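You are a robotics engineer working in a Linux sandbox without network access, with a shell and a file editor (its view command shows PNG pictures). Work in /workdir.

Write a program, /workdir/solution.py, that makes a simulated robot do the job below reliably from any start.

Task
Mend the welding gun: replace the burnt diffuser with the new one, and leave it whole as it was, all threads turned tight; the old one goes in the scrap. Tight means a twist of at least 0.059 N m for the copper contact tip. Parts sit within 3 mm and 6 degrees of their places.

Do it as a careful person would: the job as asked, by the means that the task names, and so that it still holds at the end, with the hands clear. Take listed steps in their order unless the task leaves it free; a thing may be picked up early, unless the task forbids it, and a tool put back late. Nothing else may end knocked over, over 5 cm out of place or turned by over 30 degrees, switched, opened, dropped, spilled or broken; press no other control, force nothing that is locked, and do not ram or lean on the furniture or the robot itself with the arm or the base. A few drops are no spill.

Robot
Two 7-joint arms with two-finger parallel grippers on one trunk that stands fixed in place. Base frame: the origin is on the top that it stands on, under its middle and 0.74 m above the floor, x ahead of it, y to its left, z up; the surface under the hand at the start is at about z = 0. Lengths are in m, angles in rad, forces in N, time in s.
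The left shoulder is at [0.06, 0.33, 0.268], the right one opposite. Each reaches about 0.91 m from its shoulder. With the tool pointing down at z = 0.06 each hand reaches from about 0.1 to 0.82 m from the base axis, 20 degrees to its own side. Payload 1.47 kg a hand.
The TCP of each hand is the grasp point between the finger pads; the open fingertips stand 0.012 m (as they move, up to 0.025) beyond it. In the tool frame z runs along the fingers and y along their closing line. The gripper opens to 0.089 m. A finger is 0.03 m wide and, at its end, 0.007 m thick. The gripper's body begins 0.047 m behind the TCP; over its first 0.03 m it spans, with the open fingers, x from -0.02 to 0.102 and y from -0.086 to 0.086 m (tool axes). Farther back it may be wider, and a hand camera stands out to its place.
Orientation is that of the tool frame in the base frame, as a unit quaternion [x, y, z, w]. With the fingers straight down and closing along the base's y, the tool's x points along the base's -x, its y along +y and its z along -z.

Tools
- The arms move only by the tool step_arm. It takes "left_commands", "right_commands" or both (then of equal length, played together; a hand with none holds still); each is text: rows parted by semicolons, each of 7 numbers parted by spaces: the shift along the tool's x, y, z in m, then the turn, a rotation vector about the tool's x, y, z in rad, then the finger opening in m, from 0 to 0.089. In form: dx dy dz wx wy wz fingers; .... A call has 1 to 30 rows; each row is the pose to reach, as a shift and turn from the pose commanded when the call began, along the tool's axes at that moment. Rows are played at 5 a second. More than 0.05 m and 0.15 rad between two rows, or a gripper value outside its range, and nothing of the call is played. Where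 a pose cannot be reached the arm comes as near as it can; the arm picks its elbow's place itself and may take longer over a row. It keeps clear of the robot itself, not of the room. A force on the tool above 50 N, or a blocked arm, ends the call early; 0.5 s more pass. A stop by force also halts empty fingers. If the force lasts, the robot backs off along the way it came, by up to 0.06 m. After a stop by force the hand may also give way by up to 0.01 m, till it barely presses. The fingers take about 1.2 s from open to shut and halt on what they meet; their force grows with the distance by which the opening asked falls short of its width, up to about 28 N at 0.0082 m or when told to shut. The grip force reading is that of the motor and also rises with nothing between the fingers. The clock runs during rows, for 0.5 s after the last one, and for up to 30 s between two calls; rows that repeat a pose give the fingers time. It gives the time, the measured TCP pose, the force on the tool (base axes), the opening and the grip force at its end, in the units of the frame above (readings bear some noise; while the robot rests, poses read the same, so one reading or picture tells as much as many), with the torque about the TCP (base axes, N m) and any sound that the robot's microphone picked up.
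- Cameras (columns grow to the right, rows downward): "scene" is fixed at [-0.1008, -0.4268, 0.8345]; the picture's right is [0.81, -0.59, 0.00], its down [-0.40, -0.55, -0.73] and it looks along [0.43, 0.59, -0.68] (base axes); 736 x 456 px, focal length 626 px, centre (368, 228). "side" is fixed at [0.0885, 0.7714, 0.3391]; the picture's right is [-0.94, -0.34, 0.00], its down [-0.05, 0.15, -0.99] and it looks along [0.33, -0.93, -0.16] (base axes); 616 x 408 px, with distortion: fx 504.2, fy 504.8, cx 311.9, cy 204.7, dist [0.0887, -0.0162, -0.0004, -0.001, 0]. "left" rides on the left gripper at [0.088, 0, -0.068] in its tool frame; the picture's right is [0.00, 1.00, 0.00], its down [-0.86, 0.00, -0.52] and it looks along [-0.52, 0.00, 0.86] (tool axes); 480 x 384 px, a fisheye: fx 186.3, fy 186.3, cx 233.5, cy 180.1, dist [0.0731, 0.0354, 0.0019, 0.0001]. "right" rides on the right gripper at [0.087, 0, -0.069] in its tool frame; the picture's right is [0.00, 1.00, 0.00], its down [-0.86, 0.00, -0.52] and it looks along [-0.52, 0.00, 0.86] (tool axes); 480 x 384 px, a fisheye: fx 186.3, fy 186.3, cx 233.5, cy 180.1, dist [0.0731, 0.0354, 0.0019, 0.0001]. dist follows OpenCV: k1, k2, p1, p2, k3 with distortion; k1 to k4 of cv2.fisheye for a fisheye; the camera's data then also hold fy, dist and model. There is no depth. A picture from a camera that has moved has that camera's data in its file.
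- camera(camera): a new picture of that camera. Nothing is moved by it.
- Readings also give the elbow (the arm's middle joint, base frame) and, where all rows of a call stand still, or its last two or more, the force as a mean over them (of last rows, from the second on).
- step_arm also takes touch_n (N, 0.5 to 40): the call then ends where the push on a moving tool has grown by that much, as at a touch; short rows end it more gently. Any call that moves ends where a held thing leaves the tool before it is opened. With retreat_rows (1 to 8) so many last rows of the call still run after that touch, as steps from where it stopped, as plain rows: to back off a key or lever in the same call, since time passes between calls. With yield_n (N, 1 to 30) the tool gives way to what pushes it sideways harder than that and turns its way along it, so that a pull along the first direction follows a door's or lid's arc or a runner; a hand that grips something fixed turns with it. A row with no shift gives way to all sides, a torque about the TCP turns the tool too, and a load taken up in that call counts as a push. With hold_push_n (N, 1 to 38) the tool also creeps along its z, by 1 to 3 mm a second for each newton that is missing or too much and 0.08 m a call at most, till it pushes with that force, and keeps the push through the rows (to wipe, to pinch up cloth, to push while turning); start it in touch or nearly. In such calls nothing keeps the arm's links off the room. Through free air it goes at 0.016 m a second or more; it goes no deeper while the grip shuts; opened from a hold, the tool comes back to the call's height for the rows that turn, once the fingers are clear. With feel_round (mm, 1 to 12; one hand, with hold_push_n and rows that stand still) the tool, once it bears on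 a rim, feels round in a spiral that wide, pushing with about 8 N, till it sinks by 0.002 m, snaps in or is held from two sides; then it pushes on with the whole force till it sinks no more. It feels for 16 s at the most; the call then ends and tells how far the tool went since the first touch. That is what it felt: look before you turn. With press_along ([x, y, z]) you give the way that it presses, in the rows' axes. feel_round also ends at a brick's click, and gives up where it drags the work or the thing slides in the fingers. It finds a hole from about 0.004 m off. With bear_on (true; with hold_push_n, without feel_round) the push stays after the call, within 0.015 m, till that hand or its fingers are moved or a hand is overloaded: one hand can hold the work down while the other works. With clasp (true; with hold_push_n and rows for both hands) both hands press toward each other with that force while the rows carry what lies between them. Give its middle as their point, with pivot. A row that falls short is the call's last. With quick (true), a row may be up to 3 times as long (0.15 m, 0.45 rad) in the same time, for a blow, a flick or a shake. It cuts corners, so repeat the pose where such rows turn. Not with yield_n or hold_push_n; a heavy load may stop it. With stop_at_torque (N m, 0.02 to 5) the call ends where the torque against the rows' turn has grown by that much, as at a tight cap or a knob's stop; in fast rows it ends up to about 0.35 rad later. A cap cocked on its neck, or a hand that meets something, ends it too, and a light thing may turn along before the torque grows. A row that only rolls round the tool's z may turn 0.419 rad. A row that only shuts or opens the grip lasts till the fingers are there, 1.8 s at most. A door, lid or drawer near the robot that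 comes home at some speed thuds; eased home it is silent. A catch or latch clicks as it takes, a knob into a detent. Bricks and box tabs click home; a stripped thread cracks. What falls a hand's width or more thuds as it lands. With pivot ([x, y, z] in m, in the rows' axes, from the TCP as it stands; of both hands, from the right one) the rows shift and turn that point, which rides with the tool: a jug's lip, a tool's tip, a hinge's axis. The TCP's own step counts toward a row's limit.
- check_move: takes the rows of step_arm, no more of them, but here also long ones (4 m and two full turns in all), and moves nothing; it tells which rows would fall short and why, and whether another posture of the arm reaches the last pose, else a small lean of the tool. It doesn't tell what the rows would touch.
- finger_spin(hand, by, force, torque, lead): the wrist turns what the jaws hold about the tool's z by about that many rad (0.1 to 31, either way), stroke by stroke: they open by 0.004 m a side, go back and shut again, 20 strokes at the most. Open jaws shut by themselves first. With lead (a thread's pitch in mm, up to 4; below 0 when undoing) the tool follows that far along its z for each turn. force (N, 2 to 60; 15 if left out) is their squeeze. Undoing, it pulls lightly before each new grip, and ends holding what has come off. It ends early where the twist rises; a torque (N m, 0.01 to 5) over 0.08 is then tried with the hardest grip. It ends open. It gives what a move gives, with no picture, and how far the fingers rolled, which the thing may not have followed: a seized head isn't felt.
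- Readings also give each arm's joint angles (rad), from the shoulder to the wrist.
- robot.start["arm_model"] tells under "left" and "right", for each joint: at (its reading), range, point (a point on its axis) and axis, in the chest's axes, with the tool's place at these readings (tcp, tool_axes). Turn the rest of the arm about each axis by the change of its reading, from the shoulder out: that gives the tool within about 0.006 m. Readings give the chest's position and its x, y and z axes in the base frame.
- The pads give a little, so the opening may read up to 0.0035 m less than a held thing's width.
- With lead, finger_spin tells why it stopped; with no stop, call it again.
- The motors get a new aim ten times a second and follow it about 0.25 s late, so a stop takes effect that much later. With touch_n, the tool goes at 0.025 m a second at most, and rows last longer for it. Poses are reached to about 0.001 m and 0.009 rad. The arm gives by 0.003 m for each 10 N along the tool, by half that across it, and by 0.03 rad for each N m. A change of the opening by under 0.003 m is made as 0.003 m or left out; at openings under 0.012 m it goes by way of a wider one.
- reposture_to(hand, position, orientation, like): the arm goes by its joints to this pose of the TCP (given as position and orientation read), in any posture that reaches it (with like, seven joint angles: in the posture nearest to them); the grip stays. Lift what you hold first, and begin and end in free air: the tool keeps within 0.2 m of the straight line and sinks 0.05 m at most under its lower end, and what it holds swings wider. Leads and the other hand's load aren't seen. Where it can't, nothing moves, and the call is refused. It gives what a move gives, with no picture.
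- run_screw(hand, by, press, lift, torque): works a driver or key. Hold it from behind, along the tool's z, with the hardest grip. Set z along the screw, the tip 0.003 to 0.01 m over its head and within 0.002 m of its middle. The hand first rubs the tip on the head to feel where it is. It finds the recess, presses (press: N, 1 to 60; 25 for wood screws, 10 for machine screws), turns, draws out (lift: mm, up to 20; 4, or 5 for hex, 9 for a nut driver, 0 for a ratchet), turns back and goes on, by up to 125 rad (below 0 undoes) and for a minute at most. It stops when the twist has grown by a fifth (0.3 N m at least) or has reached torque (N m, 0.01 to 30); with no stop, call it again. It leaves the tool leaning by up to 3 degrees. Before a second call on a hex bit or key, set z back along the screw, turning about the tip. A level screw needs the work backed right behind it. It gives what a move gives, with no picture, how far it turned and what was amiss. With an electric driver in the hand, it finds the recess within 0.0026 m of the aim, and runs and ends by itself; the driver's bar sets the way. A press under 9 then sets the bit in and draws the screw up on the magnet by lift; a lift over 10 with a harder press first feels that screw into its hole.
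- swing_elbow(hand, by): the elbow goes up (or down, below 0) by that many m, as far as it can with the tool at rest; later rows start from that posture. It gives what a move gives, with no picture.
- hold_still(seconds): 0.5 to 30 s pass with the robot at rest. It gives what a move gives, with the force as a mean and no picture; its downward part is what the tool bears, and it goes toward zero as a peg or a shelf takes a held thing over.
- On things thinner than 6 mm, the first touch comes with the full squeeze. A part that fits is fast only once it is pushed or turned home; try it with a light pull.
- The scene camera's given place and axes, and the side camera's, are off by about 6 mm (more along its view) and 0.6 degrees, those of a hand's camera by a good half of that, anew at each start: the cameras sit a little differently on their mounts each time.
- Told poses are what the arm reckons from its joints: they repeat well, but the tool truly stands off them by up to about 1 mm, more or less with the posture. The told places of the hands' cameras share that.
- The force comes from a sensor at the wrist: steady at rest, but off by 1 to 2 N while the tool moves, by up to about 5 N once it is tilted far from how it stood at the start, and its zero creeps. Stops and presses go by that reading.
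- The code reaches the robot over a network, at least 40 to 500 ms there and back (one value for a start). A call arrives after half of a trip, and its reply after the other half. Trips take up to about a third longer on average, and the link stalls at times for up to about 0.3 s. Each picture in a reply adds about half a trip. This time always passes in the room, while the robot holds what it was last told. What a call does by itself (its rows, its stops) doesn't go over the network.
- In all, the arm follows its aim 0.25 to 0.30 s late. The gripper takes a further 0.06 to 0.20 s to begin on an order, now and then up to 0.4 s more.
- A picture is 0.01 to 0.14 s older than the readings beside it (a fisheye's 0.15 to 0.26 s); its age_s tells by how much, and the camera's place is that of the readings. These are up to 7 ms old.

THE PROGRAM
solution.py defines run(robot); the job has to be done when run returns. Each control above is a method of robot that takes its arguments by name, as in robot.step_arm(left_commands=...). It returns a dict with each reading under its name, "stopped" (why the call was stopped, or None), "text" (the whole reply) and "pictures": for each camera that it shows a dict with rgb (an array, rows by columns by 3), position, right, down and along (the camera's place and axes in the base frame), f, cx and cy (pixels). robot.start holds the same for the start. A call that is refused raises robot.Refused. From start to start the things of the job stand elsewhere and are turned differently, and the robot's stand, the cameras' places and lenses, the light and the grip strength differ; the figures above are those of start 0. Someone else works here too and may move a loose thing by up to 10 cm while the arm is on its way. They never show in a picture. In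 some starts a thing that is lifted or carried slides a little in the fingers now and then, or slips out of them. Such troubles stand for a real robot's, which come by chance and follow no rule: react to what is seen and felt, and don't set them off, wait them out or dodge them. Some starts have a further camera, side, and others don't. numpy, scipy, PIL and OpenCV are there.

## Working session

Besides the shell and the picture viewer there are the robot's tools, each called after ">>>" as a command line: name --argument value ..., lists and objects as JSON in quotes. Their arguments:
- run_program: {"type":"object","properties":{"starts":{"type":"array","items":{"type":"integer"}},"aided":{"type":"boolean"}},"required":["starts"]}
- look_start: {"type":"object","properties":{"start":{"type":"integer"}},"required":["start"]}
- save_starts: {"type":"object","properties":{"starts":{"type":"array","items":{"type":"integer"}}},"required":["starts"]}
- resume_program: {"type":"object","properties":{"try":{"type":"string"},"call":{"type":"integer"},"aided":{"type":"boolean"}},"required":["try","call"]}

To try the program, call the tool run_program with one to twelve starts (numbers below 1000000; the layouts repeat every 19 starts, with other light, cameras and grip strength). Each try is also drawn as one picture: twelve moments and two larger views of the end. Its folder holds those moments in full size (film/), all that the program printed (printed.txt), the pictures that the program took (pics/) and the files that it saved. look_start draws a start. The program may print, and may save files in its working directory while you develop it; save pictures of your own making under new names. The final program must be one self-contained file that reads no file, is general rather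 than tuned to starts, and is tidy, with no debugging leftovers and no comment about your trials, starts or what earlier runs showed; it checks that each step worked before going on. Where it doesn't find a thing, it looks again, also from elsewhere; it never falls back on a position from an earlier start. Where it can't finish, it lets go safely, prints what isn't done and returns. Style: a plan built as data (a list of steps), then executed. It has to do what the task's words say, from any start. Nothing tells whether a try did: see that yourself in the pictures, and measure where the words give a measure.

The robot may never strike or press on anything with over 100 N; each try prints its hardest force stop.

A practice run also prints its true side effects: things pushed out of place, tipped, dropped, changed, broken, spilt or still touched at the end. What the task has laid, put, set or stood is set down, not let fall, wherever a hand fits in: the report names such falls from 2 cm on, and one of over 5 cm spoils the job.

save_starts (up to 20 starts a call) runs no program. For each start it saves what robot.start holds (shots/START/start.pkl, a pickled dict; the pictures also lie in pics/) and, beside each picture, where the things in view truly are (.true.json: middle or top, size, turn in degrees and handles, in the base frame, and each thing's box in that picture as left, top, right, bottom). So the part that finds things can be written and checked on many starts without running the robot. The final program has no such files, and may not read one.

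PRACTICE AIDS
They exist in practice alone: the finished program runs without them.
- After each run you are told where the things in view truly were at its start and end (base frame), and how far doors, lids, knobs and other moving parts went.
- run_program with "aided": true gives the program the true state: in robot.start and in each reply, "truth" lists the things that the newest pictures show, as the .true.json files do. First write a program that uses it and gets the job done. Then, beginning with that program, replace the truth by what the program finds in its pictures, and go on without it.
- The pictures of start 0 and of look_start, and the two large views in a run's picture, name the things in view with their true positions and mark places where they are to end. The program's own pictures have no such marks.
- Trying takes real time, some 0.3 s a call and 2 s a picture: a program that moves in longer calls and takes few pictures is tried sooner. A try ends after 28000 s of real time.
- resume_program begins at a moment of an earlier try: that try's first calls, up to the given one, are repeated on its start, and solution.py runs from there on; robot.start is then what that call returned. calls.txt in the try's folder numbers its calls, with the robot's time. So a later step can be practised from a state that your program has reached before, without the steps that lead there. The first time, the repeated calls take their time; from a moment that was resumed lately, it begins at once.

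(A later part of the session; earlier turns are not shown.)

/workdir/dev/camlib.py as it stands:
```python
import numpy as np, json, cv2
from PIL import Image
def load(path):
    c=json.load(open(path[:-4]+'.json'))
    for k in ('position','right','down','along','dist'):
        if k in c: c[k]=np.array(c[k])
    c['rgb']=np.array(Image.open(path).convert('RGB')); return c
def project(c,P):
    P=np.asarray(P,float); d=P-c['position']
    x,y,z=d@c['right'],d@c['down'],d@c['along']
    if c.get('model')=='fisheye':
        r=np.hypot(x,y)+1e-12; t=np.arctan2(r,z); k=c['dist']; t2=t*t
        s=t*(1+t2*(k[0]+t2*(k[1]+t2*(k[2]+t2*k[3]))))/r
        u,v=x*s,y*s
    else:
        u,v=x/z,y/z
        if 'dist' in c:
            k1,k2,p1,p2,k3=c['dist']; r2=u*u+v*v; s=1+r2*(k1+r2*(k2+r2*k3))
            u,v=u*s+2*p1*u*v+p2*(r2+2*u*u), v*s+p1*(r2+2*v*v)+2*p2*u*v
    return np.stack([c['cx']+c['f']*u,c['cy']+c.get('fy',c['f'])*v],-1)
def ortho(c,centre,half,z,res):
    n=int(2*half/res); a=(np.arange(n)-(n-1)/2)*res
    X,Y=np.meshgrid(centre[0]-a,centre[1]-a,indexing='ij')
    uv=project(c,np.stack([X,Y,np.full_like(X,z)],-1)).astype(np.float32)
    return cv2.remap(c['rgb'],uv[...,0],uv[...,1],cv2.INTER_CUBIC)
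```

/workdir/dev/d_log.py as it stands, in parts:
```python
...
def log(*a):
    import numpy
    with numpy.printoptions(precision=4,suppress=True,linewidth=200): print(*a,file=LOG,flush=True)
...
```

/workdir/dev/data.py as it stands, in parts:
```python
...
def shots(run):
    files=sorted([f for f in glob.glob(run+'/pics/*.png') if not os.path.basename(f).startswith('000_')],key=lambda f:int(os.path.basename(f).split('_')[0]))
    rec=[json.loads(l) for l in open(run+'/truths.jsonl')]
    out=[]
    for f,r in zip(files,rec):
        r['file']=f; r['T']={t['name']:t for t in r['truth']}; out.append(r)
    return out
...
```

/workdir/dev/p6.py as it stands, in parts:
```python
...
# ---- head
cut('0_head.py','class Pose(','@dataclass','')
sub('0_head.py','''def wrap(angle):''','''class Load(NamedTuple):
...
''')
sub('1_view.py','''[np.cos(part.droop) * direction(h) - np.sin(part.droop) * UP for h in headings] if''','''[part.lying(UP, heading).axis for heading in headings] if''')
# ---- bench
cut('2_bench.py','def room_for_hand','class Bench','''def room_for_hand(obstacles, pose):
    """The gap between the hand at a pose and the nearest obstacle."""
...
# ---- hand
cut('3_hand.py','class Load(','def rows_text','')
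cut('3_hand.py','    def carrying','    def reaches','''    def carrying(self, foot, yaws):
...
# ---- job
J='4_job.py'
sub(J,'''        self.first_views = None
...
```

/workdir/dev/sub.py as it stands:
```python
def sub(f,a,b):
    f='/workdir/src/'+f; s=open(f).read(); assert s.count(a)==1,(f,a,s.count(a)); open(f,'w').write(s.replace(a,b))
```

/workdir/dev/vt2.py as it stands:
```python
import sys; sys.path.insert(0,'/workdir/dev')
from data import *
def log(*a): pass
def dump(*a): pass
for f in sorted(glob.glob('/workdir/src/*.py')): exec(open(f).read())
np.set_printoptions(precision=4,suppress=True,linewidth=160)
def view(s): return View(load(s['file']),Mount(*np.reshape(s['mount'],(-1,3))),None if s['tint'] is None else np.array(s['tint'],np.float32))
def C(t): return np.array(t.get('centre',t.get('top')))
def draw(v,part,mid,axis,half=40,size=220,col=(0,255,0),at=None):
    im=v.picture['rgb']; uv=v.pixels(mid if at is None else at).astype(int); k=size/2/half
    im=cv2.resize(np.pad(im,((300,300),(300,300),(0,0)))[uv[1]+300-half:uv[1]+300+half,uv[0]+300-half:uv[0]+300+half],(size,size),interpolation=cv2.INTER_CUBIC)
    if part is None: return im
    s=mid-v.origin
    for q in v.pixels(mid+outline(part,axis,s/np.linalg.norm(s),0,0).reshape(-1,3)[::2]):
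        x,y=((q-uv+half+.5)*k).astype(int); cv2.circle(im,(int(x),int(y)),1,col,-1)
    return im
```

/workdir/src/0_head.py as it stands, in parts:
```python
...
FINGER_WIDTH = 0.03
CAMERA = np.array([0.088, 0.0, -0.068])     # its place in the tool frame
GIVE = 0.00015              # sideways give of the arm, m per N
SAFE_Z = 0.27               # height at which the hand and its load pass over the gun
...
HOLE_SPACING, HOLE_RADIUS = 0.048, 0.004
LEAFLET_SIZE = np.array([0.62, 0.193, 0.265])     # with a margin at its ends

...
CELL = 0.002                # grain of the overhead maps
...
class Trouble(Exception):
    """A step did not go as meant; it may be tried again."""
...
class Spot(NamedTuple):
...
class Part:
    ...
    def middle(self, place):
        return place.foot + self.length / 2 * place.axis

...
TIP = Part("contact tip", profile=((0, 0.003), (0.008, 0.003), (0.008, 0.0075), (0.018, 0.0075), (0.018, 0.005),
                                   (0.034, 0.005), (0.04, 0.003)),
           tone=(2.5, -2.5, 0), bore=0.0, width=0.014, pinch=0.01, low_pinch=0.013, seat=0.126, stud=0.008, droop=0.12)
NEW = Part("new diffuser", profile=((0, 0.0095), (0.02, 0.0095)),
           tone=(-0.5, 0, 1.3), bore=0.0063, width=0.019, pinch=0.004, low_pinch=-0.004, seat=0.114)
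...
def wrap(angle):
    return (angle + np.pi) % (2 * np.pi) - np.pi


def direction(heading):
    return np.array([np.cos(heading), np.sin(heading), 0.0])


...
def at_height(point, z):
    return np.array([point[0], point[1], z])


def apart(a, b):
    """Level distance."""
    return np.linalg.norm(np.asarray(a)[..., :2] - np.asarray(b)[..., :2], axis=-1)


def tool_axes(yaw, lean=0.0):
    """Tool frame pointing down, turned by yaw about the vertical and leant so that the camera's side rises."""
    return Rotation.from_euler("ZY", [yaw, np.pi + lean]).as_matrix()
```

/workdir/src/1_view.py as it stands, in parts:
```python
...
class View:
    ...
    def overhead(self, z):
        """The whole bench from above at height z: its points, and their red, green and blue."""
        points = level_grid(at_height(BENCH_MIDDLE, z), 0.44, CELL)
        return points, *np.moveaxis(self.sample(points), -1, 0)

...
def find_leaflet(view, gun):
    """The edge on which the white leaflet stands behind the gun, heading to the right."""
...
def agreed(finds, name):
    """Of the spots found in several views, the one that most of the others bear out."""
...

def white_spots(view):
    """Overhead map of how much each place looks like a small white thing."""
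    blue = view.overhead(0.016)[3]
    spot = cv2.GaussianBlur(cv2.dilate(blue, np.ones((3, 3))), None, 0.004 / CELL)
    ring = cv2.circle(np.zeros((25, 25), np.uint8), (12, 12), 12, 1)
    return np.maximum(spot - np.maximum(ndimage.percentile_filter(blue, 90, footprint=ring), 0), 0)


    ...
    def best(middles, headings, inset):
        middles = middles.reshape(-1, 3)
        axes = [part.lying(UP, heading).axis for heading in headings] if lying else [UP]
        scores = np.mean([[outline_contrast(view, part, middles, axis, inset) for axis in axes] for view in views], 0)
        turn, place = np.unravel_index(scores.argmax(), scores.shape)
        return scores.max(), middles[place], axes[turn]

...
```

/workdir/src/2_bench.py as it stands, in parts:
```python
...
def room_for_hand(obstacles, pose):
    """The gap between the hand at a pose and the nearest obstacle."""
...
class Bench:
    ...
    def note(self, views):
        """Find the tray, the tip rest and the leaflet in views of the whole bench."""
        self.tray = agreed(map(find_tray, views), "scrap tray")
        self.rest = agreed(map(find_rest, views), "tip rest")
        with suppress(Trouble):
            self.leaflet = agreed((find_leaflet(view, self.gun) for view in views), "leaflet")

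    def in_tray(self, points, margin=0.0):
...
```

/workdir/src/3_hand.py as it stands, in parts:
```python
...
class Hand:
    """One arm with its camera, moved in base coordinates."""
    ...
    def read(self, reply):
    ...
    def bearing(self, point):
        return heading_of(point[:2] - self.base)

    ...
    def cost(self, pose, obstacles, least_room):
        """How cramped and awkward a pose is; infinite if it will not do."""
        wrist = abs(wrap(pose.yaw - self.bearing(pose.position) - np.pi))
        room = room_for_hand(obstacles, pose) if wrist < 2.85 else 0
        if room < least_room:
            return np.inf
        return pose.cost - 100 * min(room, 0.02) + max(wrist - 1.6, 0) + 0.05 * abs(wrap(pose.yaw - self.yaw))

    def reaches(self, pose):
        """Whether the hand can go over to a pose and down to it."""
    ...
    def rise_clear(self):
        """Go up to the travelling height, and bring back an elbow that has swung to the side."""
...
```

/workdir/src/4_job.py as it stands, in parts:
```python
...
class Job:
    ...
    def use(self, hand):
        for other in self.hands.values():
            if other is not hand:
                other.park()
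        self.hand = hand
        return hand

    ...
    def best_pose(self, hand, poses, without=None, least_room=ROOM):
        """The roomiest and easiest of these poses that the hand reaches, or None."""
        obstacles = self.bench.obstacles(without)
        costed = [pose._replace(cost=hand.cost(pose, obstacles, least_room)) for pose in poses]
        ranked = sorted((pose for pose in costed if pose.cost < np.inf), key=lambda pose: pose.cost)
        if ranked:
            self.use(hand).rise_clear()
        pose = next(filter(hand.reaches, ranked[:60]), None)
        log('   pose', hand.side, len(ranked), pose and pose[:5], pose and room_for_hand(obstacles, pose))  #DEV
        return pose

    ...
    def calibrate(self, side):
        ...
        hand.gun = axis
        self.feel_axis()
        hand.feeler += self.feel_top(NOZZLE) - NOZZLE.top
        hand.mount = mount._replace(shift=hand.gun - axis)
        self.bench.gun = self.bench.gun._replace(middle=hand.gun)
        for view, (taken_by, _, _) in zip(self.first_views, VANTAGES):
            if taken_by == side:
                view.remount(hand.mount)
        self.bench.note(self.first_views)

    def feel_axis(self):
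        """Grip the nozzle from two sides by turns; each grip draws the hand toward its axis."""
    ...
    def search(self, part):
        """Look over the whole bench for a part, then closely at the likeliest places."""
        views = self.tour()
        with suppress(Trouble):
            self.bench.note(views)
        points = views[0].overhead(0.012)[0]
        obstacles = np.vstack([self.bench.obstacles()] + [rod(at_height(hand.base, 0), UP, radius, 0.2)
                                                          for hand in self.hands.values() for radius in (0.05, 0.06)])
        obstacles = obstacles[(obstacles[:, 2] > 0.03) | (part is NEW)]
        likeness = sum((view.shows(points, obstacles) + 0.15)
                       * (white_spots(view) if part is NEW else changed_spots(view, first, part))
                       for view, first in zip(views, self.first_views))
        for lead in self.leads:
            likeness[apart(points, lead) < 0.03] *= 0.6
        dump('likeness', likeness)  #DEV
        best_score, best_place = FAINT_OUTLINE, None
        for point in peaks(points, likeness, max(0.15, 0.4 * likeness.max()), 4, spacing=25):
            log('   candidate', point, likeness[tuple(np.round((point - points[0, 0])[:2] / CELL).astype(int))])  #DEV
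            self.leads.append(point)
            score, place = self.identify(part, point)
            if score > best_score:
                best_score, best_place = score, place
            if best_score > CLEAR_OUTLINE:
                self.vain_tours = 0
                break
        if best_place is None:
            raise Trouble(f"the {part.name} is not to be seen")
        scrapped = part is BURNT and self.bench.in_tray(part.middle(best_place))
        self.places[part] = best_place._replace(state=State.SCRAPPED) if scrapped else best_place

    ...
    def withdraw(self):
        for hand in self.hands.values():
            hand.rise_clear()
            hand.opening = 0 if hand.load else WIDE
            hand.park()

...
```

```bash
cd /workdir; L=runs/037_*start78/log.txt; grep -v 'no reach' $L | sed -n '190,290p' | cut -c1-420; grep 'no reach right' $L | sed 's/.*Load(.*) right/right/; s/.*load=None) //' | sed 's/[0-9.]\+/N/g' | sort | uniq -c | sort -rn | head; grep 'no reach right' $L | head -8 | cut -c1-160
```

```text
   candidate [0.17  0.288 0.012] 3.9583575457334517
   reposture [-0.309, -0.941, 0.621, 2.4, 0.492, 1.581, 0.089]
   pose left 63 (array([0.126 , 0.2118, 0.11  ]), np.float64(4.1887902047863905), 0.0, 0.089, np.float64(-4.358860276932356)) 0.1070081782644386
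t: 584.4
left_position: [0.1259, 0.2119, 0.1204]
left_orientation: [0.866, 0.501, 0.001, 0.0]
left_force: [0.0, 0.3, -0.9]
left_moment: [-0.02, 0.01, 0.0]
left_grip_width: 0.0884
left_grasp_force: 0.0
left_joint angles: [1.892, -1.922, -0.845, 3.135, -0.848, 1.929, 2.934]
left_elbow: [0.188, 0.59, 0.2]
left hand out of reach, approached as far as the arm can: row 1 (row 1: the arm would meet the robot's body; short by 0.021 m and 0.0 rad)
right_position: [0.3302, -0.4202, 0.3596]
right_orientati [1.892, -1.922, -0.845, 3.135, -0.848, 1.929, 2.934]
TROUBLE the left hand did not get where it was sent
STEP slip the new diffuser on
bring new diffuser LOST None t 584.4
t: 585.6
left_position: [0.1263, 0.2119, 0.1716]
left_orientation: [0.866, 0.501, 0.001, 0.0]
left_force: [-0.1, 0.4, -1.5]
left_moment: [-0.05, 0.0, 0.0]
left_grip_width: 0.0884
left_grasp_force: 0.1
left_joint angles: [2.04, -1.799, -0.621, 2.991, -0.649, 1.922, 2.997]
left_elbow: [0.221, 0.579, 0.2429]
left hand out of reach, approached as far as the arm can: row 2 (row 2: the arm would meet the robot's body; short by 0.009 m and 0.0 rad)
right_position: [0.3301, -0.4204, 0.3596]
right_orient [2.04, -1.799, -0.621, 2.991, -0.649, 1.922, 2.997]
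TROUBLE the left hand did not get where it was sent
STEP slip the new diffuser on
bring new diffuser LOST None t 585.6
   reposture [0.744, -0.892, -0.609, 2.19, -0.464, 1.731, -1.569]
   reposture [-0.503, -1.335, 0.731, 2.351, 0.771, 1.93, 0.03]
   reposture [1.696, -1.525, -0.56, 2.077, -0.864, 2.372, -0.852]
   agreed scrap tray [([0.313, 0.162], 88), ([0.317, 0.162], 88), ([0.31, 0.167], 90), ([0.318, 0.167], 89)]
   agreed tip rest [([0.343, 0.149], 7), ([0.356, -0.075], -95), ([0.381, -0.15], -92)]
   agreed leaflet [([0.468, -0.119], -101), ([0.492, 0.021], -102)]
   candidate [0.168 0.286 0.012] 2.670026589632034
   pose left 63 (array([0.124 , 0.2098, 0.11  ]), np.float64(4.1887902047863905), 0.0, 0.089, np.float64(-4.338877103129347)) 0.10833069682294595
t: 638.9
left_position: [0.1237, 0.2099, 0.182]
left_orientation: [0.866, 0.501, 0.001, -0.001]
left_force: [-0.3, 0.0, -1.3]
left_moment: [0.02, -0.03, 0.0]
left_grip_width: 0.0884
left_grasp_force: 0.1
left_joint angles: [1.946, -1.688, -0.548, 2.976, -0.564, 1.831, 2.906]
left_elbow: [0.1939, 0.5961, 0.279]
left hand out of reach, approached as far as the arm can: row 3 (row 3: the arm would meet the robot's body; short by 0.024 m and 0.0 rad)
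right_position: [0.3302, -0.4199, 0.3596]
right_o [1.946, -1.688, -0.548, 2.976, -0.564, 1.831, 2.906]
TROUBLE the left hand did not get where it was sent
STEP slip the new diffuser on
bring new diffuser LOST None t 638.9
t: 642.9
left_position: [0.1518, 0.2387, 0.2831]
left_orientation: [0.947, 0.322, 0.0, 0.002]
left_force: [-0.1, 0.0, -1.4]
left_moment: [0.01, -0.01, 0.0]
left_grip_width: 0.0884
left_grasp_force: 0.1
left_joint angles: [0.834, -1.318, -0.023, 2.709, -0.021, 1.747, 1.48]
left_elbow: [-0.1208, 0.5309, 0.3919]
left hand out of reach, approached as far as the arm can: row 4 (row 4: the arm would meet the robot's body; short by 0.012 m and 0.105 rad)
right_position: [0.33, -0.4203, 0.3595]
right_or [0.834, -1.318, -0.023, 2.709, -0.021, 1.747, 1.48]
TROUBLE the left hand did not get where it was sent
STEP slip the new diffuser on
bring new diffuser LOST None t 642.9
   reposture [0.876, -0.969, -0.648, 2.182, -0.531, 1.789, -1.477]
   reposture [-0.143, -0.445, 0.654, 2.166, 0.274, 1.349, 0.401]
   reposture [1.365, -1.306, -0.661, 2.126, -0.759, 2.105, -1.112]
   agreed scrap tray [([0.315, 0.162], 88), ([0.32, 0.161], 90), ([0.317, 0.168], 90), ([0.321, 0.168], 90)]
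   agreed tip rest [([0.286, 0.059], 95), ([0.211, 0.034], 137), ([0.379, -0.146], -92), ([0.32, 0.133], 103)]
   agreed leaflet [([0.478, -0.054], -102), ([0.475, -0.055], -102), ([0.476, -0.056], -103), ([0.476, -0.061], -103)]
   candidate [0.17  0.288 0.012] 1.6214433267116544
   pose left 63 (array([0.214 , 0.3642, 0.11  ]), np.float64(1.0471975511965976), 0.0, 0.089, np.float64(-4.102290370625927)) 0.11056993829653258
   pose left 36 (array([0.17, 0.2 , 0.11]), np.float64(4.71238898038469), 0.0, 0.089, np.float64(-3.949764584019639)) 0.07440430193789771
      bore 0.0063 [0.17  0.288 0.02 ] 0.23
      bore 0.0063 [0.17  0.288 0.02 ] 0.23
      outline new diffuser True [0.1685 0.2878 0.0095] [-0.6483 -0.7614  0.    ] 0.99
bring new diffuser LYING [0.175  0.2954 0.0095] t 703.3
   pose left 4 None None
   reposture [0.761, -0.906, -0.613, 2.192, -0.475, 1.738, -1.552]
   pose right 4 None None
   reposture [1.506, -1.403, -0.627, 2.108, -0.813, 2.217, -0.997]
   pose left 1056 None None
   pose right 1008 None None
TROUBLE neither hand can get at the new diffuser
STEP slip the new diffuser on
bring new diffuser LOST None t 714.7
   reposture [-0.433, -0.963, 0.803, 2.286, 0.63, 1.625, 0.138]
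   agreed scrap tray [([0.313, 0.161], 90), ([0.319, 0.161], 90), ([0.312, 0.166], 90), ([0.319, 0.168], 88)]
   agreed tip rest [([0.317, 0.06], 74), ([0.392, -0.152], -121), ([0.314, -0.032], -56), ([0.32, 0.132], 99)]
   agreed leaflet [([0.472, -0.116], -100), ([0.475, -0.059], -103), ([0.468, -0.09], -102)]
   candidate [0.17  0.29  0.012] 0.8149131095409392
   pose left 63 (array([0.214 , 0.3662, 0.11  ]), np.float64(1.0471975511965976), 0.0, 0.089, np.float64(-4.089948662935064)) 0.11771516519321343
   pose left 36 (array([0.17 , 0.202, 0.11 ]), np.float64(4.71238898038469), 0.0, 0.089, np.float64(-3.9574192709741576)) 0.0721110219385075
      bore 0.0063 [0.17 0.29 0.02] 0.25
    151 right hand would fall short: row N, N (row N: the arm would meet the other arm; short by N m and N rad; no clear posture reaches the last pose from here)
     58 right hand would fall short: row N, N (row N: the arm would meet the robot's body; short by N m and N rad; no clear posture reaches the last pose from here)
     29 right hand would fall short: row N, N (row N: the arm is stretched; short by N m and N rad; no clear posture reaches the last pose from here)
     29 right hand would fall short: row N (row N: the arm would meet the other arm; short by N m and N rad; no clear posture reaches the last pose from here)
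     18 right hand would fall short: row N (row N: the arm would meet the other arm; short by N m and N rad; no clear posture reaches the last pose from here; it does with the tool turned by [N, N
     15 right hand would fall short: row N (row N: the arm would meet the other arm; short by N m and N rad; no clear posture reaches the last pose from here; it does with the tool turned by [-N, N
      4 right hand would fall short: row N, N (row N: the arm would meet the robot's body; short by N m and N rad; no clear posture reaches the last pose from here; it does with the tool turned by [-N
      3 right hand would fall short: row N (row N: the arm would meet the robot's body; short by N m and N rad; no clear posture reaches the last pose from here; it does with the tool turned by [-N, 
      2 right hand would fall short: row N, N (row N: the arm would meet the other arm; short by N m and N rad; no clear posture reaches the last pose from here; it does with the tool turned by [N
      1 right hand would fall short: row N, N (row N: the arm would meet the robot's body; short by N m and N rad; no clear posture reaches the last pose from here; it does with the tool turned by [N
      no reach right Pose(position=array([0.1587, 0.2763, 0.0286]), yaw=np.float64(-2.2761944901923448), lean=np.float64(0.9599310885968813), opening=0.035, cos
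      no reach right Pose(position=array([0.1767, 0.2974, 0.0311]), yaw=np.float64(4.0069908169872415), lean=np.float64(-0.6108652381980153), opening=0.035, cos
      no reach right Pose(position=array([0.1603, 0.2782, 0.0311]), yaw=np.float64(0.8653981633974484), lean=np.float64(-0.6108652381980153), opening=0.035, cos
      no reach right Pose(position=array([0.1783, 0.2993, 0.0286]), yaw=np.float64(0.8653981633974482), lean=np.float64(0.9599310885968813), opening=0.035, cost
      no reach right Pose(position=array([0.1685, 0.2878, 0.027 ]), yaw=np.float64(-2.2761944901923448), lean=0.0, opening=np.float64(0.033), cost=np.float64(-2
      no reach right Pose(position=array([0.1685, 0.2878, 0.027 ]), yaw=np.float64(-2.2761944901923448), lean=0.0, opening=np.float64(0.025), cost=np.float64(-2
      no reach right Pose(position=array([0.1756, 0.2962, 0.027 ]), yaw=np.float64(-2.2761944901923448), lean=0.0, opening=np.float64(0.033), cost=np.float64(-2
      no reach right Pose(position=array([0.1614, 0.2794, 0.027 ]), yaw=np.float64(-2.2761944901923448), lean=0.0, opening=np.float64(0.033), cost=np.float64(-2
```

```bash
cd /workdir; python3 - <<'E'
import glob,re,numpy as np,collections
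for name in ('gun','scrap tray','tip rest','leaflet'):
    c=collections.Counter()
    for f in sorted(glob.glob('runs/*/log.txt')):
        if int(f.split('/')[1][:3])<26: continue
        for l in open(f):
            if l.strip().startswith('agreed '+name):
                v=eval(l[l.index('['):]); P=np.array([p for p,_ in v])
                n=max((np.linalg.norm(P-p,axis=1)<.02).sum() for p in P) if len(P) else 0
                c[(len(P),int(n))]+=1
                break
    print(name,dict(c))
E
```

```text
gun {(3, 3): 22, (2, 2): 2, (4, 4): 7}
scrap tray {(4, 4): 20, (3, 3): 10, (4, 3): 1}
tip rest {(4, 4): 16, (4, 3): 15}
leaflet {(4, 3): 4, (4, 4): 12, (4, 2): 2, (2, 1): 4, (3, 2): 4, (3, 1): 1}
```

```bash
cd /workdir; L=runs/037_*start77/log.txt; grep -v 'no reach' $L | grep -n -A32 SABOTAGE | cut -c1-260; ls runs/037_*start77 runs/037_*start77/pics | head -70; grep -i -E 'leaflet|nozzle' runs/037_*start77/*.txt | grep -v log.txt | head
```

```text
104:SABOTAGE gas nozzle [0.2251 0.0003 0.2699] [0.29 0.08 0.27] 8 12
105-    left 333.0 [0.2901 0.0802 0.2697] 0.0 [-1.  -0.2  0.2] thud 
106-TROUBLE the gas nozzle slipped out of the fingers
107-STEP pull the gas nozzle off and stand it aside
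108-bring gas nozzle LOST None t 334.6
109-   reposture [1.061, -1.094, -0.681, 2.164, -0.627, 1.89, -1.344]
110-         TRUE gas nozzle [0.418, -0.024, 0.013] 90 9.0
111-         TRUE burnt diffuser [0.225, 0.0, 0.124] 0 -90.0
112-         TRUE tip rest [0.331, -0.152, 0.009] 0 -90.0
113-   reposture [-0.349, -0.901, 0.775, 2.297, 0.576, 1.576, 0.199]
114-   reposture [1.031, -1.07, -0.677, 2.168, -0.609, 1.869, -1.361]
115-   agreed scrap tray [([0.113, 0.097], 90), ([0.116, 0.096], 90), ([0.12, 0.106], 94)]
116-   agreed tip rest [([0.33, -0.152], 90), ([0.33, -0.154], 90), ([0.328, -0.15], 90), ([0.33, -0.15], 90)]
117-   agreed leaflet [([0.428, 0.029], -84), ([0.43, -0.021], -85), ([0.432, -0.119], -80), ([0.427, -0.123], -78)]
118-   candidate [ 0.412 -0.006  0.012] 3.0068553954362867
119-   reposture [-0.318, -0.946, 0.625, 2.4, 0.496, 1.583, 0.091]
120-   pose left 51 (array([ 0.412, -0.006,  0.11 ]), np.float64(0.5235987755982988), 0.0, 0.089, np.float64(-5.413252968695916)) 0.024442155234091493
121-   pose left 35 (array([0.368 , 0.0702, 0.11  ]), np.float64(2.0943951023931953), 0.0, 0.089, np.float64(-4.841460183660255)) 0.026816256919292212
122-      bore 0.0074 [ 0.412 -0.006  0.072] 0.28
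123-      bore 0.0074 [ 0.412 -0.006  0.072] 0.59
124-      outline gas nozzle True [ 0.418  -0.0237  0.013 ] [ 0.1562 -0.9877  0.    ] 0.64
125-bring gas nozzle LYING [0.4124 0.0119 0.013 ] t 402.0
126-   pose left 0 None None
127-   pose right 0 None None
128-   pose left 0 None None
129-   pose right 0 None None
130-TROUBLE neither hand can get at the gas nozzle
131-STEP pull the gas nozzle off and stand it aside
132-bring gas nozzle LOST None t 402.0
133-   reposture [0.812, -0.937, -0.628, 2.192, -0.501, 1.758, -1.518]
134-   reposture [-0.138, -0.445, 0.649, 2.166, 0.272, 1.349, 0.4]
135-   reposture [0.625, -0.845, -0.56, 2.203, -0.408, 1.688, -1.635]
136-   agreed scrap tray [([0.124, 0.099], 92), ([0.123, 0.101], 90), ([0.12, 0.104], 92)]
runs/037_start77:
calls.txt
film
film.png
likeness0.npy
likeness1.npy
likeness2.npy
likeness3.npy
likeness4.npy
likeness5.npy
likeness6.npy
likeness7.npy
log.txt
pics
printed.txt
solution.py
truths.jsonl

runs/037_start77/pics:
000_left.json
000_left.png
000_right.json
000_right.png
000_scene.json
000_scene.png
000_side.json
000_side.png
005_right.json
005_right.png
010_right.json
010_right.png
018_left.json
018_left.png
023_left.json
023_left.png
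032_left.json
032_left.png
038_left.json
038_left.png
045_left.json
045_left.png
052_left.json
052_left.png
058_left.json
058_left.png
064_left.json
064_left.png
1005_left.json
1005_left.png
1016_left.json
1016_left.png
1026_right.json
1026_right.png
1032_right.json
1032_right.png
103_right.json
103_right.png
1041_left.json
1041_left.png
1047_left.json
1047_left.png
1053_left.json
1053_left.png
1061_left.json
1061_left.png
1067_right.json
1067_right.png
1071_right.json
1071_right.png
1077_left.json
runs/037_start77/printed.txt:While trying to pull the gas nozzle off and stand it aside: the gas nozzle slipped out of the fingers.
runs/037_start77/printed.txt:While trying to pull the gas nozzle off and stand it aside: neither hand can get at the gas nozzle.
runs/037_start77/printed.txt:While trying to pull the gas nozzle off and stand it aside: neither hand can get at the gas nozzle.
runs/037_start77/printed.txt:While trying to pull the gas nozzle off and stand it aside: neither hand can get at the gas nozzle.
runs/037_start77/printed.txt:While trying to pull the gas nozzle off and stand it aside: the left hand met something on its way down.
runs/037_start77/printed.txt:While trying to pull the gas nozzle off and stand it aside: the gas nozzle is not to be seen.
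runs/037_start77/printed.txt:While trying to pull the gas nozzle off and stand it aside: the gas nozzle is not to be seen.
runs/037_start77/printed.txt:While trying to pull the gas nozzle off and stand it aside: the left hand met something on its way down.
runs/037_start77/printed.txt:Not done: pull the gas nozzle off and stand it aside; unscrew the contact tip and stand it in its rest; lift the burnt diffuser off and put it in the scrap; slip the new diffuser on; screw the contact tip in tight; push the gas nozzle home; draw the hands clear.
```

```bash
cd /workdir; python3 - <<'E'
import glob,cv2,numpy as np,json
fs=sorted(glob.glob('runs/037_start77/pics/*_left.png')+glob.glob('runs/037_start77/pics/*_right.png'),key=lambda s:int(s.split('/')[-1].split('_')[0]))
T=[json.loads(l) for l in open('runs/037_start77/truths.jsonl')]
fs=fs[2:]
out=[]
for f,t in zip(fs,T):
    if t['tag']=='look_closely' and t['t']>335 and len(out)<2: print(f,t['t']); out.append(cv2.resize(cv2.imread(f),None,fx=1.5,fy=1.5))
    for x in t['truth']:
        if 'leaflet' in x['name'].lower() or 'sheet' in x['name'].lower():
            L=x
print(L)
cv2.imwrite('view/77a.png',np.hstack(out))
E
```

```text
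runs/037_start77/pics/268_left.png 393.0
runs/037_start77/pics/275_left.png 402.0
{'name': 'leaflet', 'centre': [0.526, -0.012, 0.133], 'size': [0.42, 0.193, 0.265], 'yaw': -84.0, 'tilt': 0, 'foot_top_z': [0.0, 0.265]}
```

View /workdir/view/77a.png

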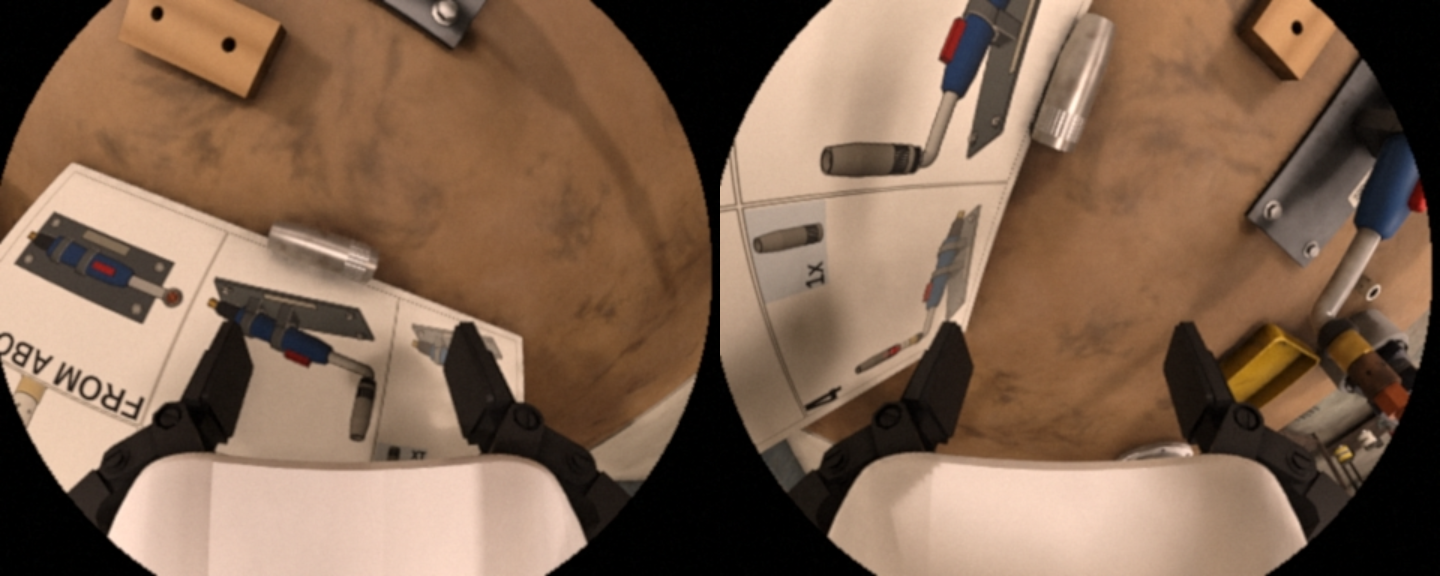

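```bash
cd /workdir; cat dev/data.py; python3 - <<'E'
import glob,json,numpy as np
for r in sorted(glob.glob('runs/*/truths.jsonl')):
    last={}; ev=[]
    for l in open(r):
        t=json.loads(l)
        for x in t.get('truth',[]):
            n=x['name']; p=np.array(x.get('centre',x.get('top')))
            if n in ('gas nozzle','copper contact tip','burnt diffuser'): continue
            if n=='new diffuser' and (p[2]>.012 or n in last and last[n][2]>.012): last[n]=p; continue
            if n in last and np.linalg.norm(p-last[n])>.008: ev.append((n,t.get('t'),np.round(p-last[n],3).tolist()))
            last[n]=p
    if ev: print(r.split('/')[1],ev[:4])
E
```

```text
import sys; sys.path.insert(0,'/workdir/dev')
from camlib import *
import glob,os
def shots(run):
    files=sorted([f for f in glob.glob(run+'/pics/*.png') if not os.path.basename(f).startswith('000_')],key=lambda f:int(os.path.basename(f).split('_')[0]))
    rec=[json.loads(l) for l in open(run+'/truths.jsonl')]
    out=[]
    for f,r in zip(files,rec):
        r['file']=f; r['T']={t['name']:t for t in r['truth']}; out.append(r)
    return out
def crop(r,name,half=45,scale=4):
    c=load(r['file']); t=r['T'][name]; uv=project(c,t.get('centre',t.get('top'))).astype(int)
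    im=np.pad(c['rgb'],((200,200),(200,200),(0,0)))[uv[1]+200-half:uv[1]+200+half,uv[0]+200-half:uv[0]+200+half]
    return cv2.resize(im,None,fx=scale,fy=scale,interpolation=cv2.INTER_CUBIC)
def grid(ims,cols,out):
    h,w=ims[0].shape[:2]; ims=ims+[np.zeros_like(ims[0])]*(-len(ims)%cols)
    Image.fromarray(np.vstack([np.hstack(ims[i:i+cols]) for i in range(0,len(ims),cols)])).save(out)
010_start3 [('new diffuser', None, [-0.056, -0.007, 0.0])]
016_start10 [('new diffuser', None, [-0.055, -0.033, 0.0])]
016_start9 [('new diffuser', None, [0.052, 0.025, 0.0]), ('new diffuser', None, [0.036, 0.017, 0.0])]
025_start50 [('new diffuser', 492.9, [0.3, -0.419, 0.0]), ('new diffuser', 507.0, [-0.023, -0.072, 0.0])]
025_start51 [('new diffuser', 419.1, [-0.031, 0.179, 0.0])]
027_start51 [('new diffuser', 481.2, [-0.012, 0.179, 0.0]), ('new diffuser', 487.3, [0.087, 0.049, 0.0])]
028_start59 [('new diffuser', 549.6, [0.158, 0.007, -0.001])]
028_start60 [('new diffuser', 632.0, [-0.144, 0.031, 0.0])]
028_start61 [('new diffuser', 551.9, [-0.102, 0.088, 0.0])]
028_start62 [('new diffuser', 560.0, [-0.167, -0.261, -0.001])]
028_start64 [('new diffuser', 597.7, [0.034, -0.028, 0.0])]
028_start65 [('new diffuser', 526.5, [0.154, 0.02, -0.001])]
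028_start66 [('new diffuser', 565.1, [0.116, -1.735, -0.741])]
028_start67 [('new diffuser', 521.5, [-0.051, 0.177, -0.001])]
028_start68 [('new diffuser', 529.6, [0.011, -0.209, -0.001])]
028_start69 [('new diffuser', 554.7, [0.009, 0.073, -0.001])]
037_start78 [('new diffuser', 542.7, [0.078, 0.172, -0.001])]
```

```bash
cd /workdir; cat > dev/j1.py <<'E'
exec(open('/workdir/dev/vt2.py').read())
def find_leaflet2(views, gun):
    fronts = []
    for view in views:
        points, red, green, blue = view.overhead(0)
        white = (blue > 0.55) & (blue - red > 0.2) & (points[..., 0] > gun.middle[0] + 0.08)
        white = ndimage.binary_opening(white, iterations=2)
        fronts.append(points[white & (np.cumsum(white, 0) == 1)])
    front = np.vstack(fronts)
    lines = []
    for heading in np.radians(np.arange(-120, -60, 0.5)):
        offsets = front @ direction(heading + np.pi / 2)
        near = np.abs(offsets[:, None] - offsets[::5]) < 0.003
        lines.append((near.sum(0).max(), heading, near[:, near.sum(0).argmax()]))
    count, heading, on_line = max(lines, key=lambda line: line[0])
    return Spot(front[on_line].mean(0), heading), count
def err(s,t):
    if s is None: return None
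    h=np.radians(t['yaw']); 
    if np.sin(h)>0: h-=np.pi
    e=at_height(t['centre'],0)-t['size'][1]/2*direction(h+np.pi/2)
    n=direction(s.heading+np.pi/2)
    return [round(float((s.middle-(e+k*.15*direction(h)))@n*1e3),1) for k in (-1,1)], round(float((s.middle-e)@direction(h)*1e3))
for r in sorted(glob.glob('/workdir/runs/*/truths.jsonl')):
    r=os.path.dirname(r)
    if int(os.path.basename(r)[:3])<26: continue
    S=shots(r)
    if len(S)<20 or 'leaflet' not in {k for s in S for k in s['T']}: continue
    t=next(s['T']['leaflet'] for s in S if 'leaflet' in s['T']); g=next(s['T']['burnt diffuser'] for s in S if 'burnt diffuser' in s['T'])
    gun=Spot(at_height(C(g),0),0)
    V=[]
    for s in S[:4]:
        late=[q for q in S if q['cam']==s['cam']][-1]
        V.append(view(dict(s,mount=late['mount'],tint=late['tint'])))
    try: old=agreed([find_leaflet(v,gun) for v in V],'')
    except Trouble: old=None
    new,c=find_leaflet2(V,gun)
    print(os.path.basename(r),'old',err(old,t),'new',err(new,t),c)
E
python3 dev/j1.py
```

```text
027_start41 old ([-1.2, 1.0], 1) new ([1.8, 1.8], -8) 684
027_start45 old ([7.7, 1.6], 4) new ([2.0, 2.0], -13) 756
027_start48 old ([8.2, 6.2], -1) new ([1.6, -1.0], -34) 435
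027_start51 old ([2.0, 1.0], 1) new ([3.2, 3.2], 2) 764
027_start53 old ([8.5, 4.1], 12) new ([9.5, 1.6], 15) 246
027_start54 old ([8.8, 1.7], -2) new ([4.1, 1.5], -28) 594
027_start55 old ([1.5, 4.4], 1) new ([1.7, 4.4], 16) 600
027_start56 old ([1.7, 6.3], 91) new ([6.3, 1.0], 22) 377
027_start57 old ([5.2, 1.9], 3) new ([3.9, 1.3], -9) 697
028_start58 old ([3.7, 2.0], 1) new ([1.9, 1.9], 2) 784
028_start59 old ([7.0, 5.1], -2) new ([4.5, 4.5], -4) 628
028_start60 old ([0.2, 2.9], -2) new ([1.9, 1.9], 0) 852
028_start61 old ([4.2, 8.5], -1) new ([4.6, 4.6], 5) 595
028_start62 old ([-1.5, 4.1], 1) new ([0.1, 2.7], -9) 754
028_start63 old ([7.6, 0.1], 0) new ([2.6, -0.0], -13) 620
028_start64 old ([4.5, 2.6], 2) new ([3.0, 3.0], -1) 819
028_start65 old ([1.9, 3.4], 3) new ([2.3, 2.3], 9) 596
028_start66 old ([3.5, 9.0], 1) new ([1.8, 4.5], -2) 808
028_start67 old ([2.4, 0.4], -54) new ([1.4, -1.2], -30) 664
028_start68 old ([5.5, 6.8], -34) new ([4.7, 4.7], 26) 434
028_start69 old ([13.7, 4.5], 0) new ([4.8, 2.2], -4) 552
030_start73 old ([2.4, -1.0], 0) new ([2.9, 0.3], -23) 600
030_start75 old ([1.2, 3.0], 53) new ([3.0, 0.3], 20) 367
037_start76 old ([3.7, 3.3], 2) new ([4.4, 4.4], -12) 764
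037_start77 old ([3.4, 0.3], 1) new ([1.0, 1.0], -4) 809
037_start78 old ([3.1, 2.1], 29) new ([3.5, 3.5], -5) 557
037_start79 old ([0.6, 2.1], 5) new ([1.9, 1.9], 1) 854
```

```bash
cd /workdir; cat > dev/p7.py <<'E'
import sys; sys.path.insert(0,'/workdir/dev')
from sub import sub
def cut(f,a,b,new):
    f='/workdir/src/'+f; s=open(f).read(); i=s.index(a); j=s.index(b,i); open(f,'w').write(s[:i]+new+s[j:])
cut('1_view.py','def find_leaflet','def white_spots','''def find_leaflet(views, gun):
    """The edge on which the white leaflet stands behind the gun, heading to the right, or None."""
    fronts = []
    for view in views:
        points, red, green, blue = view.overhead(0)
        white = (blue > 0.55) & (blue - red > 0.2) & (points[..., 0] > gun.middle[0] + 0.08)
        white = ndimage.binary_opening(white, iterations=2)
        fronts.append(points[white & (white.cumsum(0) == 1)] - [CELL, 0, 0])
    front = np.vstack(fronts)
    most, edge = 100, None
    for heading in np.radians(np.arange(-120, -60, 0.5)):
        offsets = front @ direction(heading + np.pi / 2)
        for on_line in np.abs(offsets[::10, None] - offsets) < 0.003:
            if on_line.sum() > most:
                most, edge = on_line.sum(), Spot(front[on_line].mean(0), heading)
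    log('   leaflet', edge, most)  #DEV
    return edge


def agreed(finds, name):
    """Of the spots found in several views, the one that the others bear out best."""
    finds = [find for find in finds if find is not None]
    log('   agreed', name, [(f.middle[:2].round(3).tolist(), round(float(np.degrees(f.heading)))) for f in finds])  #DEV
    support = [sum(max(1 - apart(find.middle, other.middle) / 0.03, 0) for other in finds) for find in finds]
    if max(support, default=0) < 1.3:
        raise Trouble(f"the {name} is not to be seen")
    return finds[np.argmax(support)]


''')
sub('2_bench.py','''        """Find the tray, the tip rest and the leaflet in views of the whole bench."""''','''        """Find the tray and the tip rest in views of the whole bench."""''')
sub('2_bench.py','''        with suppress(Trouble):
            self.leaflet = agreed((find_leaflet(view, self.gun) for view in views), "leaflet")
''','')
sub('4_job.py','''        self.bench.note(self.first_views)
''','''        self.bench.note(self.first_views)
        self.bench.leaflet = find_leaflet(self.first_views, self.bench.gun)
''')
sub('0_head.py','np.array([0.62, 0.193, 0.265])','np.array([0.5, 0.193, 0.265]) ')
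sub('3_hand.py','''        wrist = abs(wrap(pose.yaw - self.bearing(pose.position) - np.pi))
        room = room_for_hand(obstacles, pose) if wrist < 2.85 else 0
        if room < least_room:
            return np.inf
        return pose.cost - 100 * min(room, 0.02) + max(wrist - 1.6, 0) + 0.05 * abs(wrap(pose.yaw - self.yaw))
''','''        wrist = pose.position + tool_axes(pose.yaw, pose.lean) @ WRIST
        roll = abs(wrap(pose.yaw - self.bearing(pose.position) - np.pi))
        if roll > 2.85 or apart(wrist, self.base) < 0.16 or (room := room_for_hand(obstacles, pose)) < least_room:
            return np.inf
        return pose.cost - 100 * min(room, 0.02) + max(roll - 1.6, 0) + 0.05 * abs(wrap(pose.yaw - self.yaw))
''')
sub('0_head.py','''CAMERA = np.array([0.088, 0.0, -0.068])     # its place in the tool frame
''','''CAMERA, WRIST = np.array([[0.088, 0.0, -0.068], [0.0, 0.0, -0.2]])      # their places in the tool frame
''')
sub('4_job.py','''        if ranked:
            self.use(hand).rise_clear()
        pose = next(filter(hand.reaches, ranked[:60]), None)
''','''        if not ranked:
            log('   pose', hand.side, 0, None, None)  #DEV
            return None
        self.use(hand).rise_clear()
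        ever_sparser = np.unique(np.geomspace(1, len(ranked), 120).round().astype(int)) - 1
        pose = next((ranked[k] for k in ever_sparser if hand.reaches(ranked[k])), None)
''')
sub('4_job.py','''        for lead in self.leads:
''','''        for hand in self.hands.values():
            likeness[apart(points, hand.base) < 0.07] = 0
        for lead in self.leads:
''')
E
python3 dev/p7.py
cat > dev/x5.py <<'E'
import random
_send=Hand.send; SAB={}
def send(self,rows,position,axes,loaded,**options):
    if not SAB:
        SAB['r']=r=random.Random(int(abs(self.position[0])*1e6)+SEED)
        SAB['due']={p:[r.randint(0,n) for _ in range(k)] for p,n,k in DROPPED}
    p=self.load and self.load.part
    due=SAB['due'].get(p)
    if due and not loaded and not options and len(rows)>=3 and np.linalg.norm(position-self.aim)>.02:
        due[0]-=1
        if due[0]<0:
            del due[0]; k=SAB['r'].randint(0,len(rows)-1); log('SABOTAGE',p.name,self.aim,position,k,len(rows))
            rows=[list(r) for r in rows]+[list(rows[-1]) for _ in range(5)]
            for r in rows[k:k+3]: r[6]=self.width+.012
            rows=rows[:30]
    _send(self,rows,position,axes,loaded,**options)
Hand.send=send
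SEED=1; DROPPED=[(TIP,4,1),(NEW,2,1)]
E
dev/build.sh dev dev/x5.py
```

```text
1381 solution.py
```

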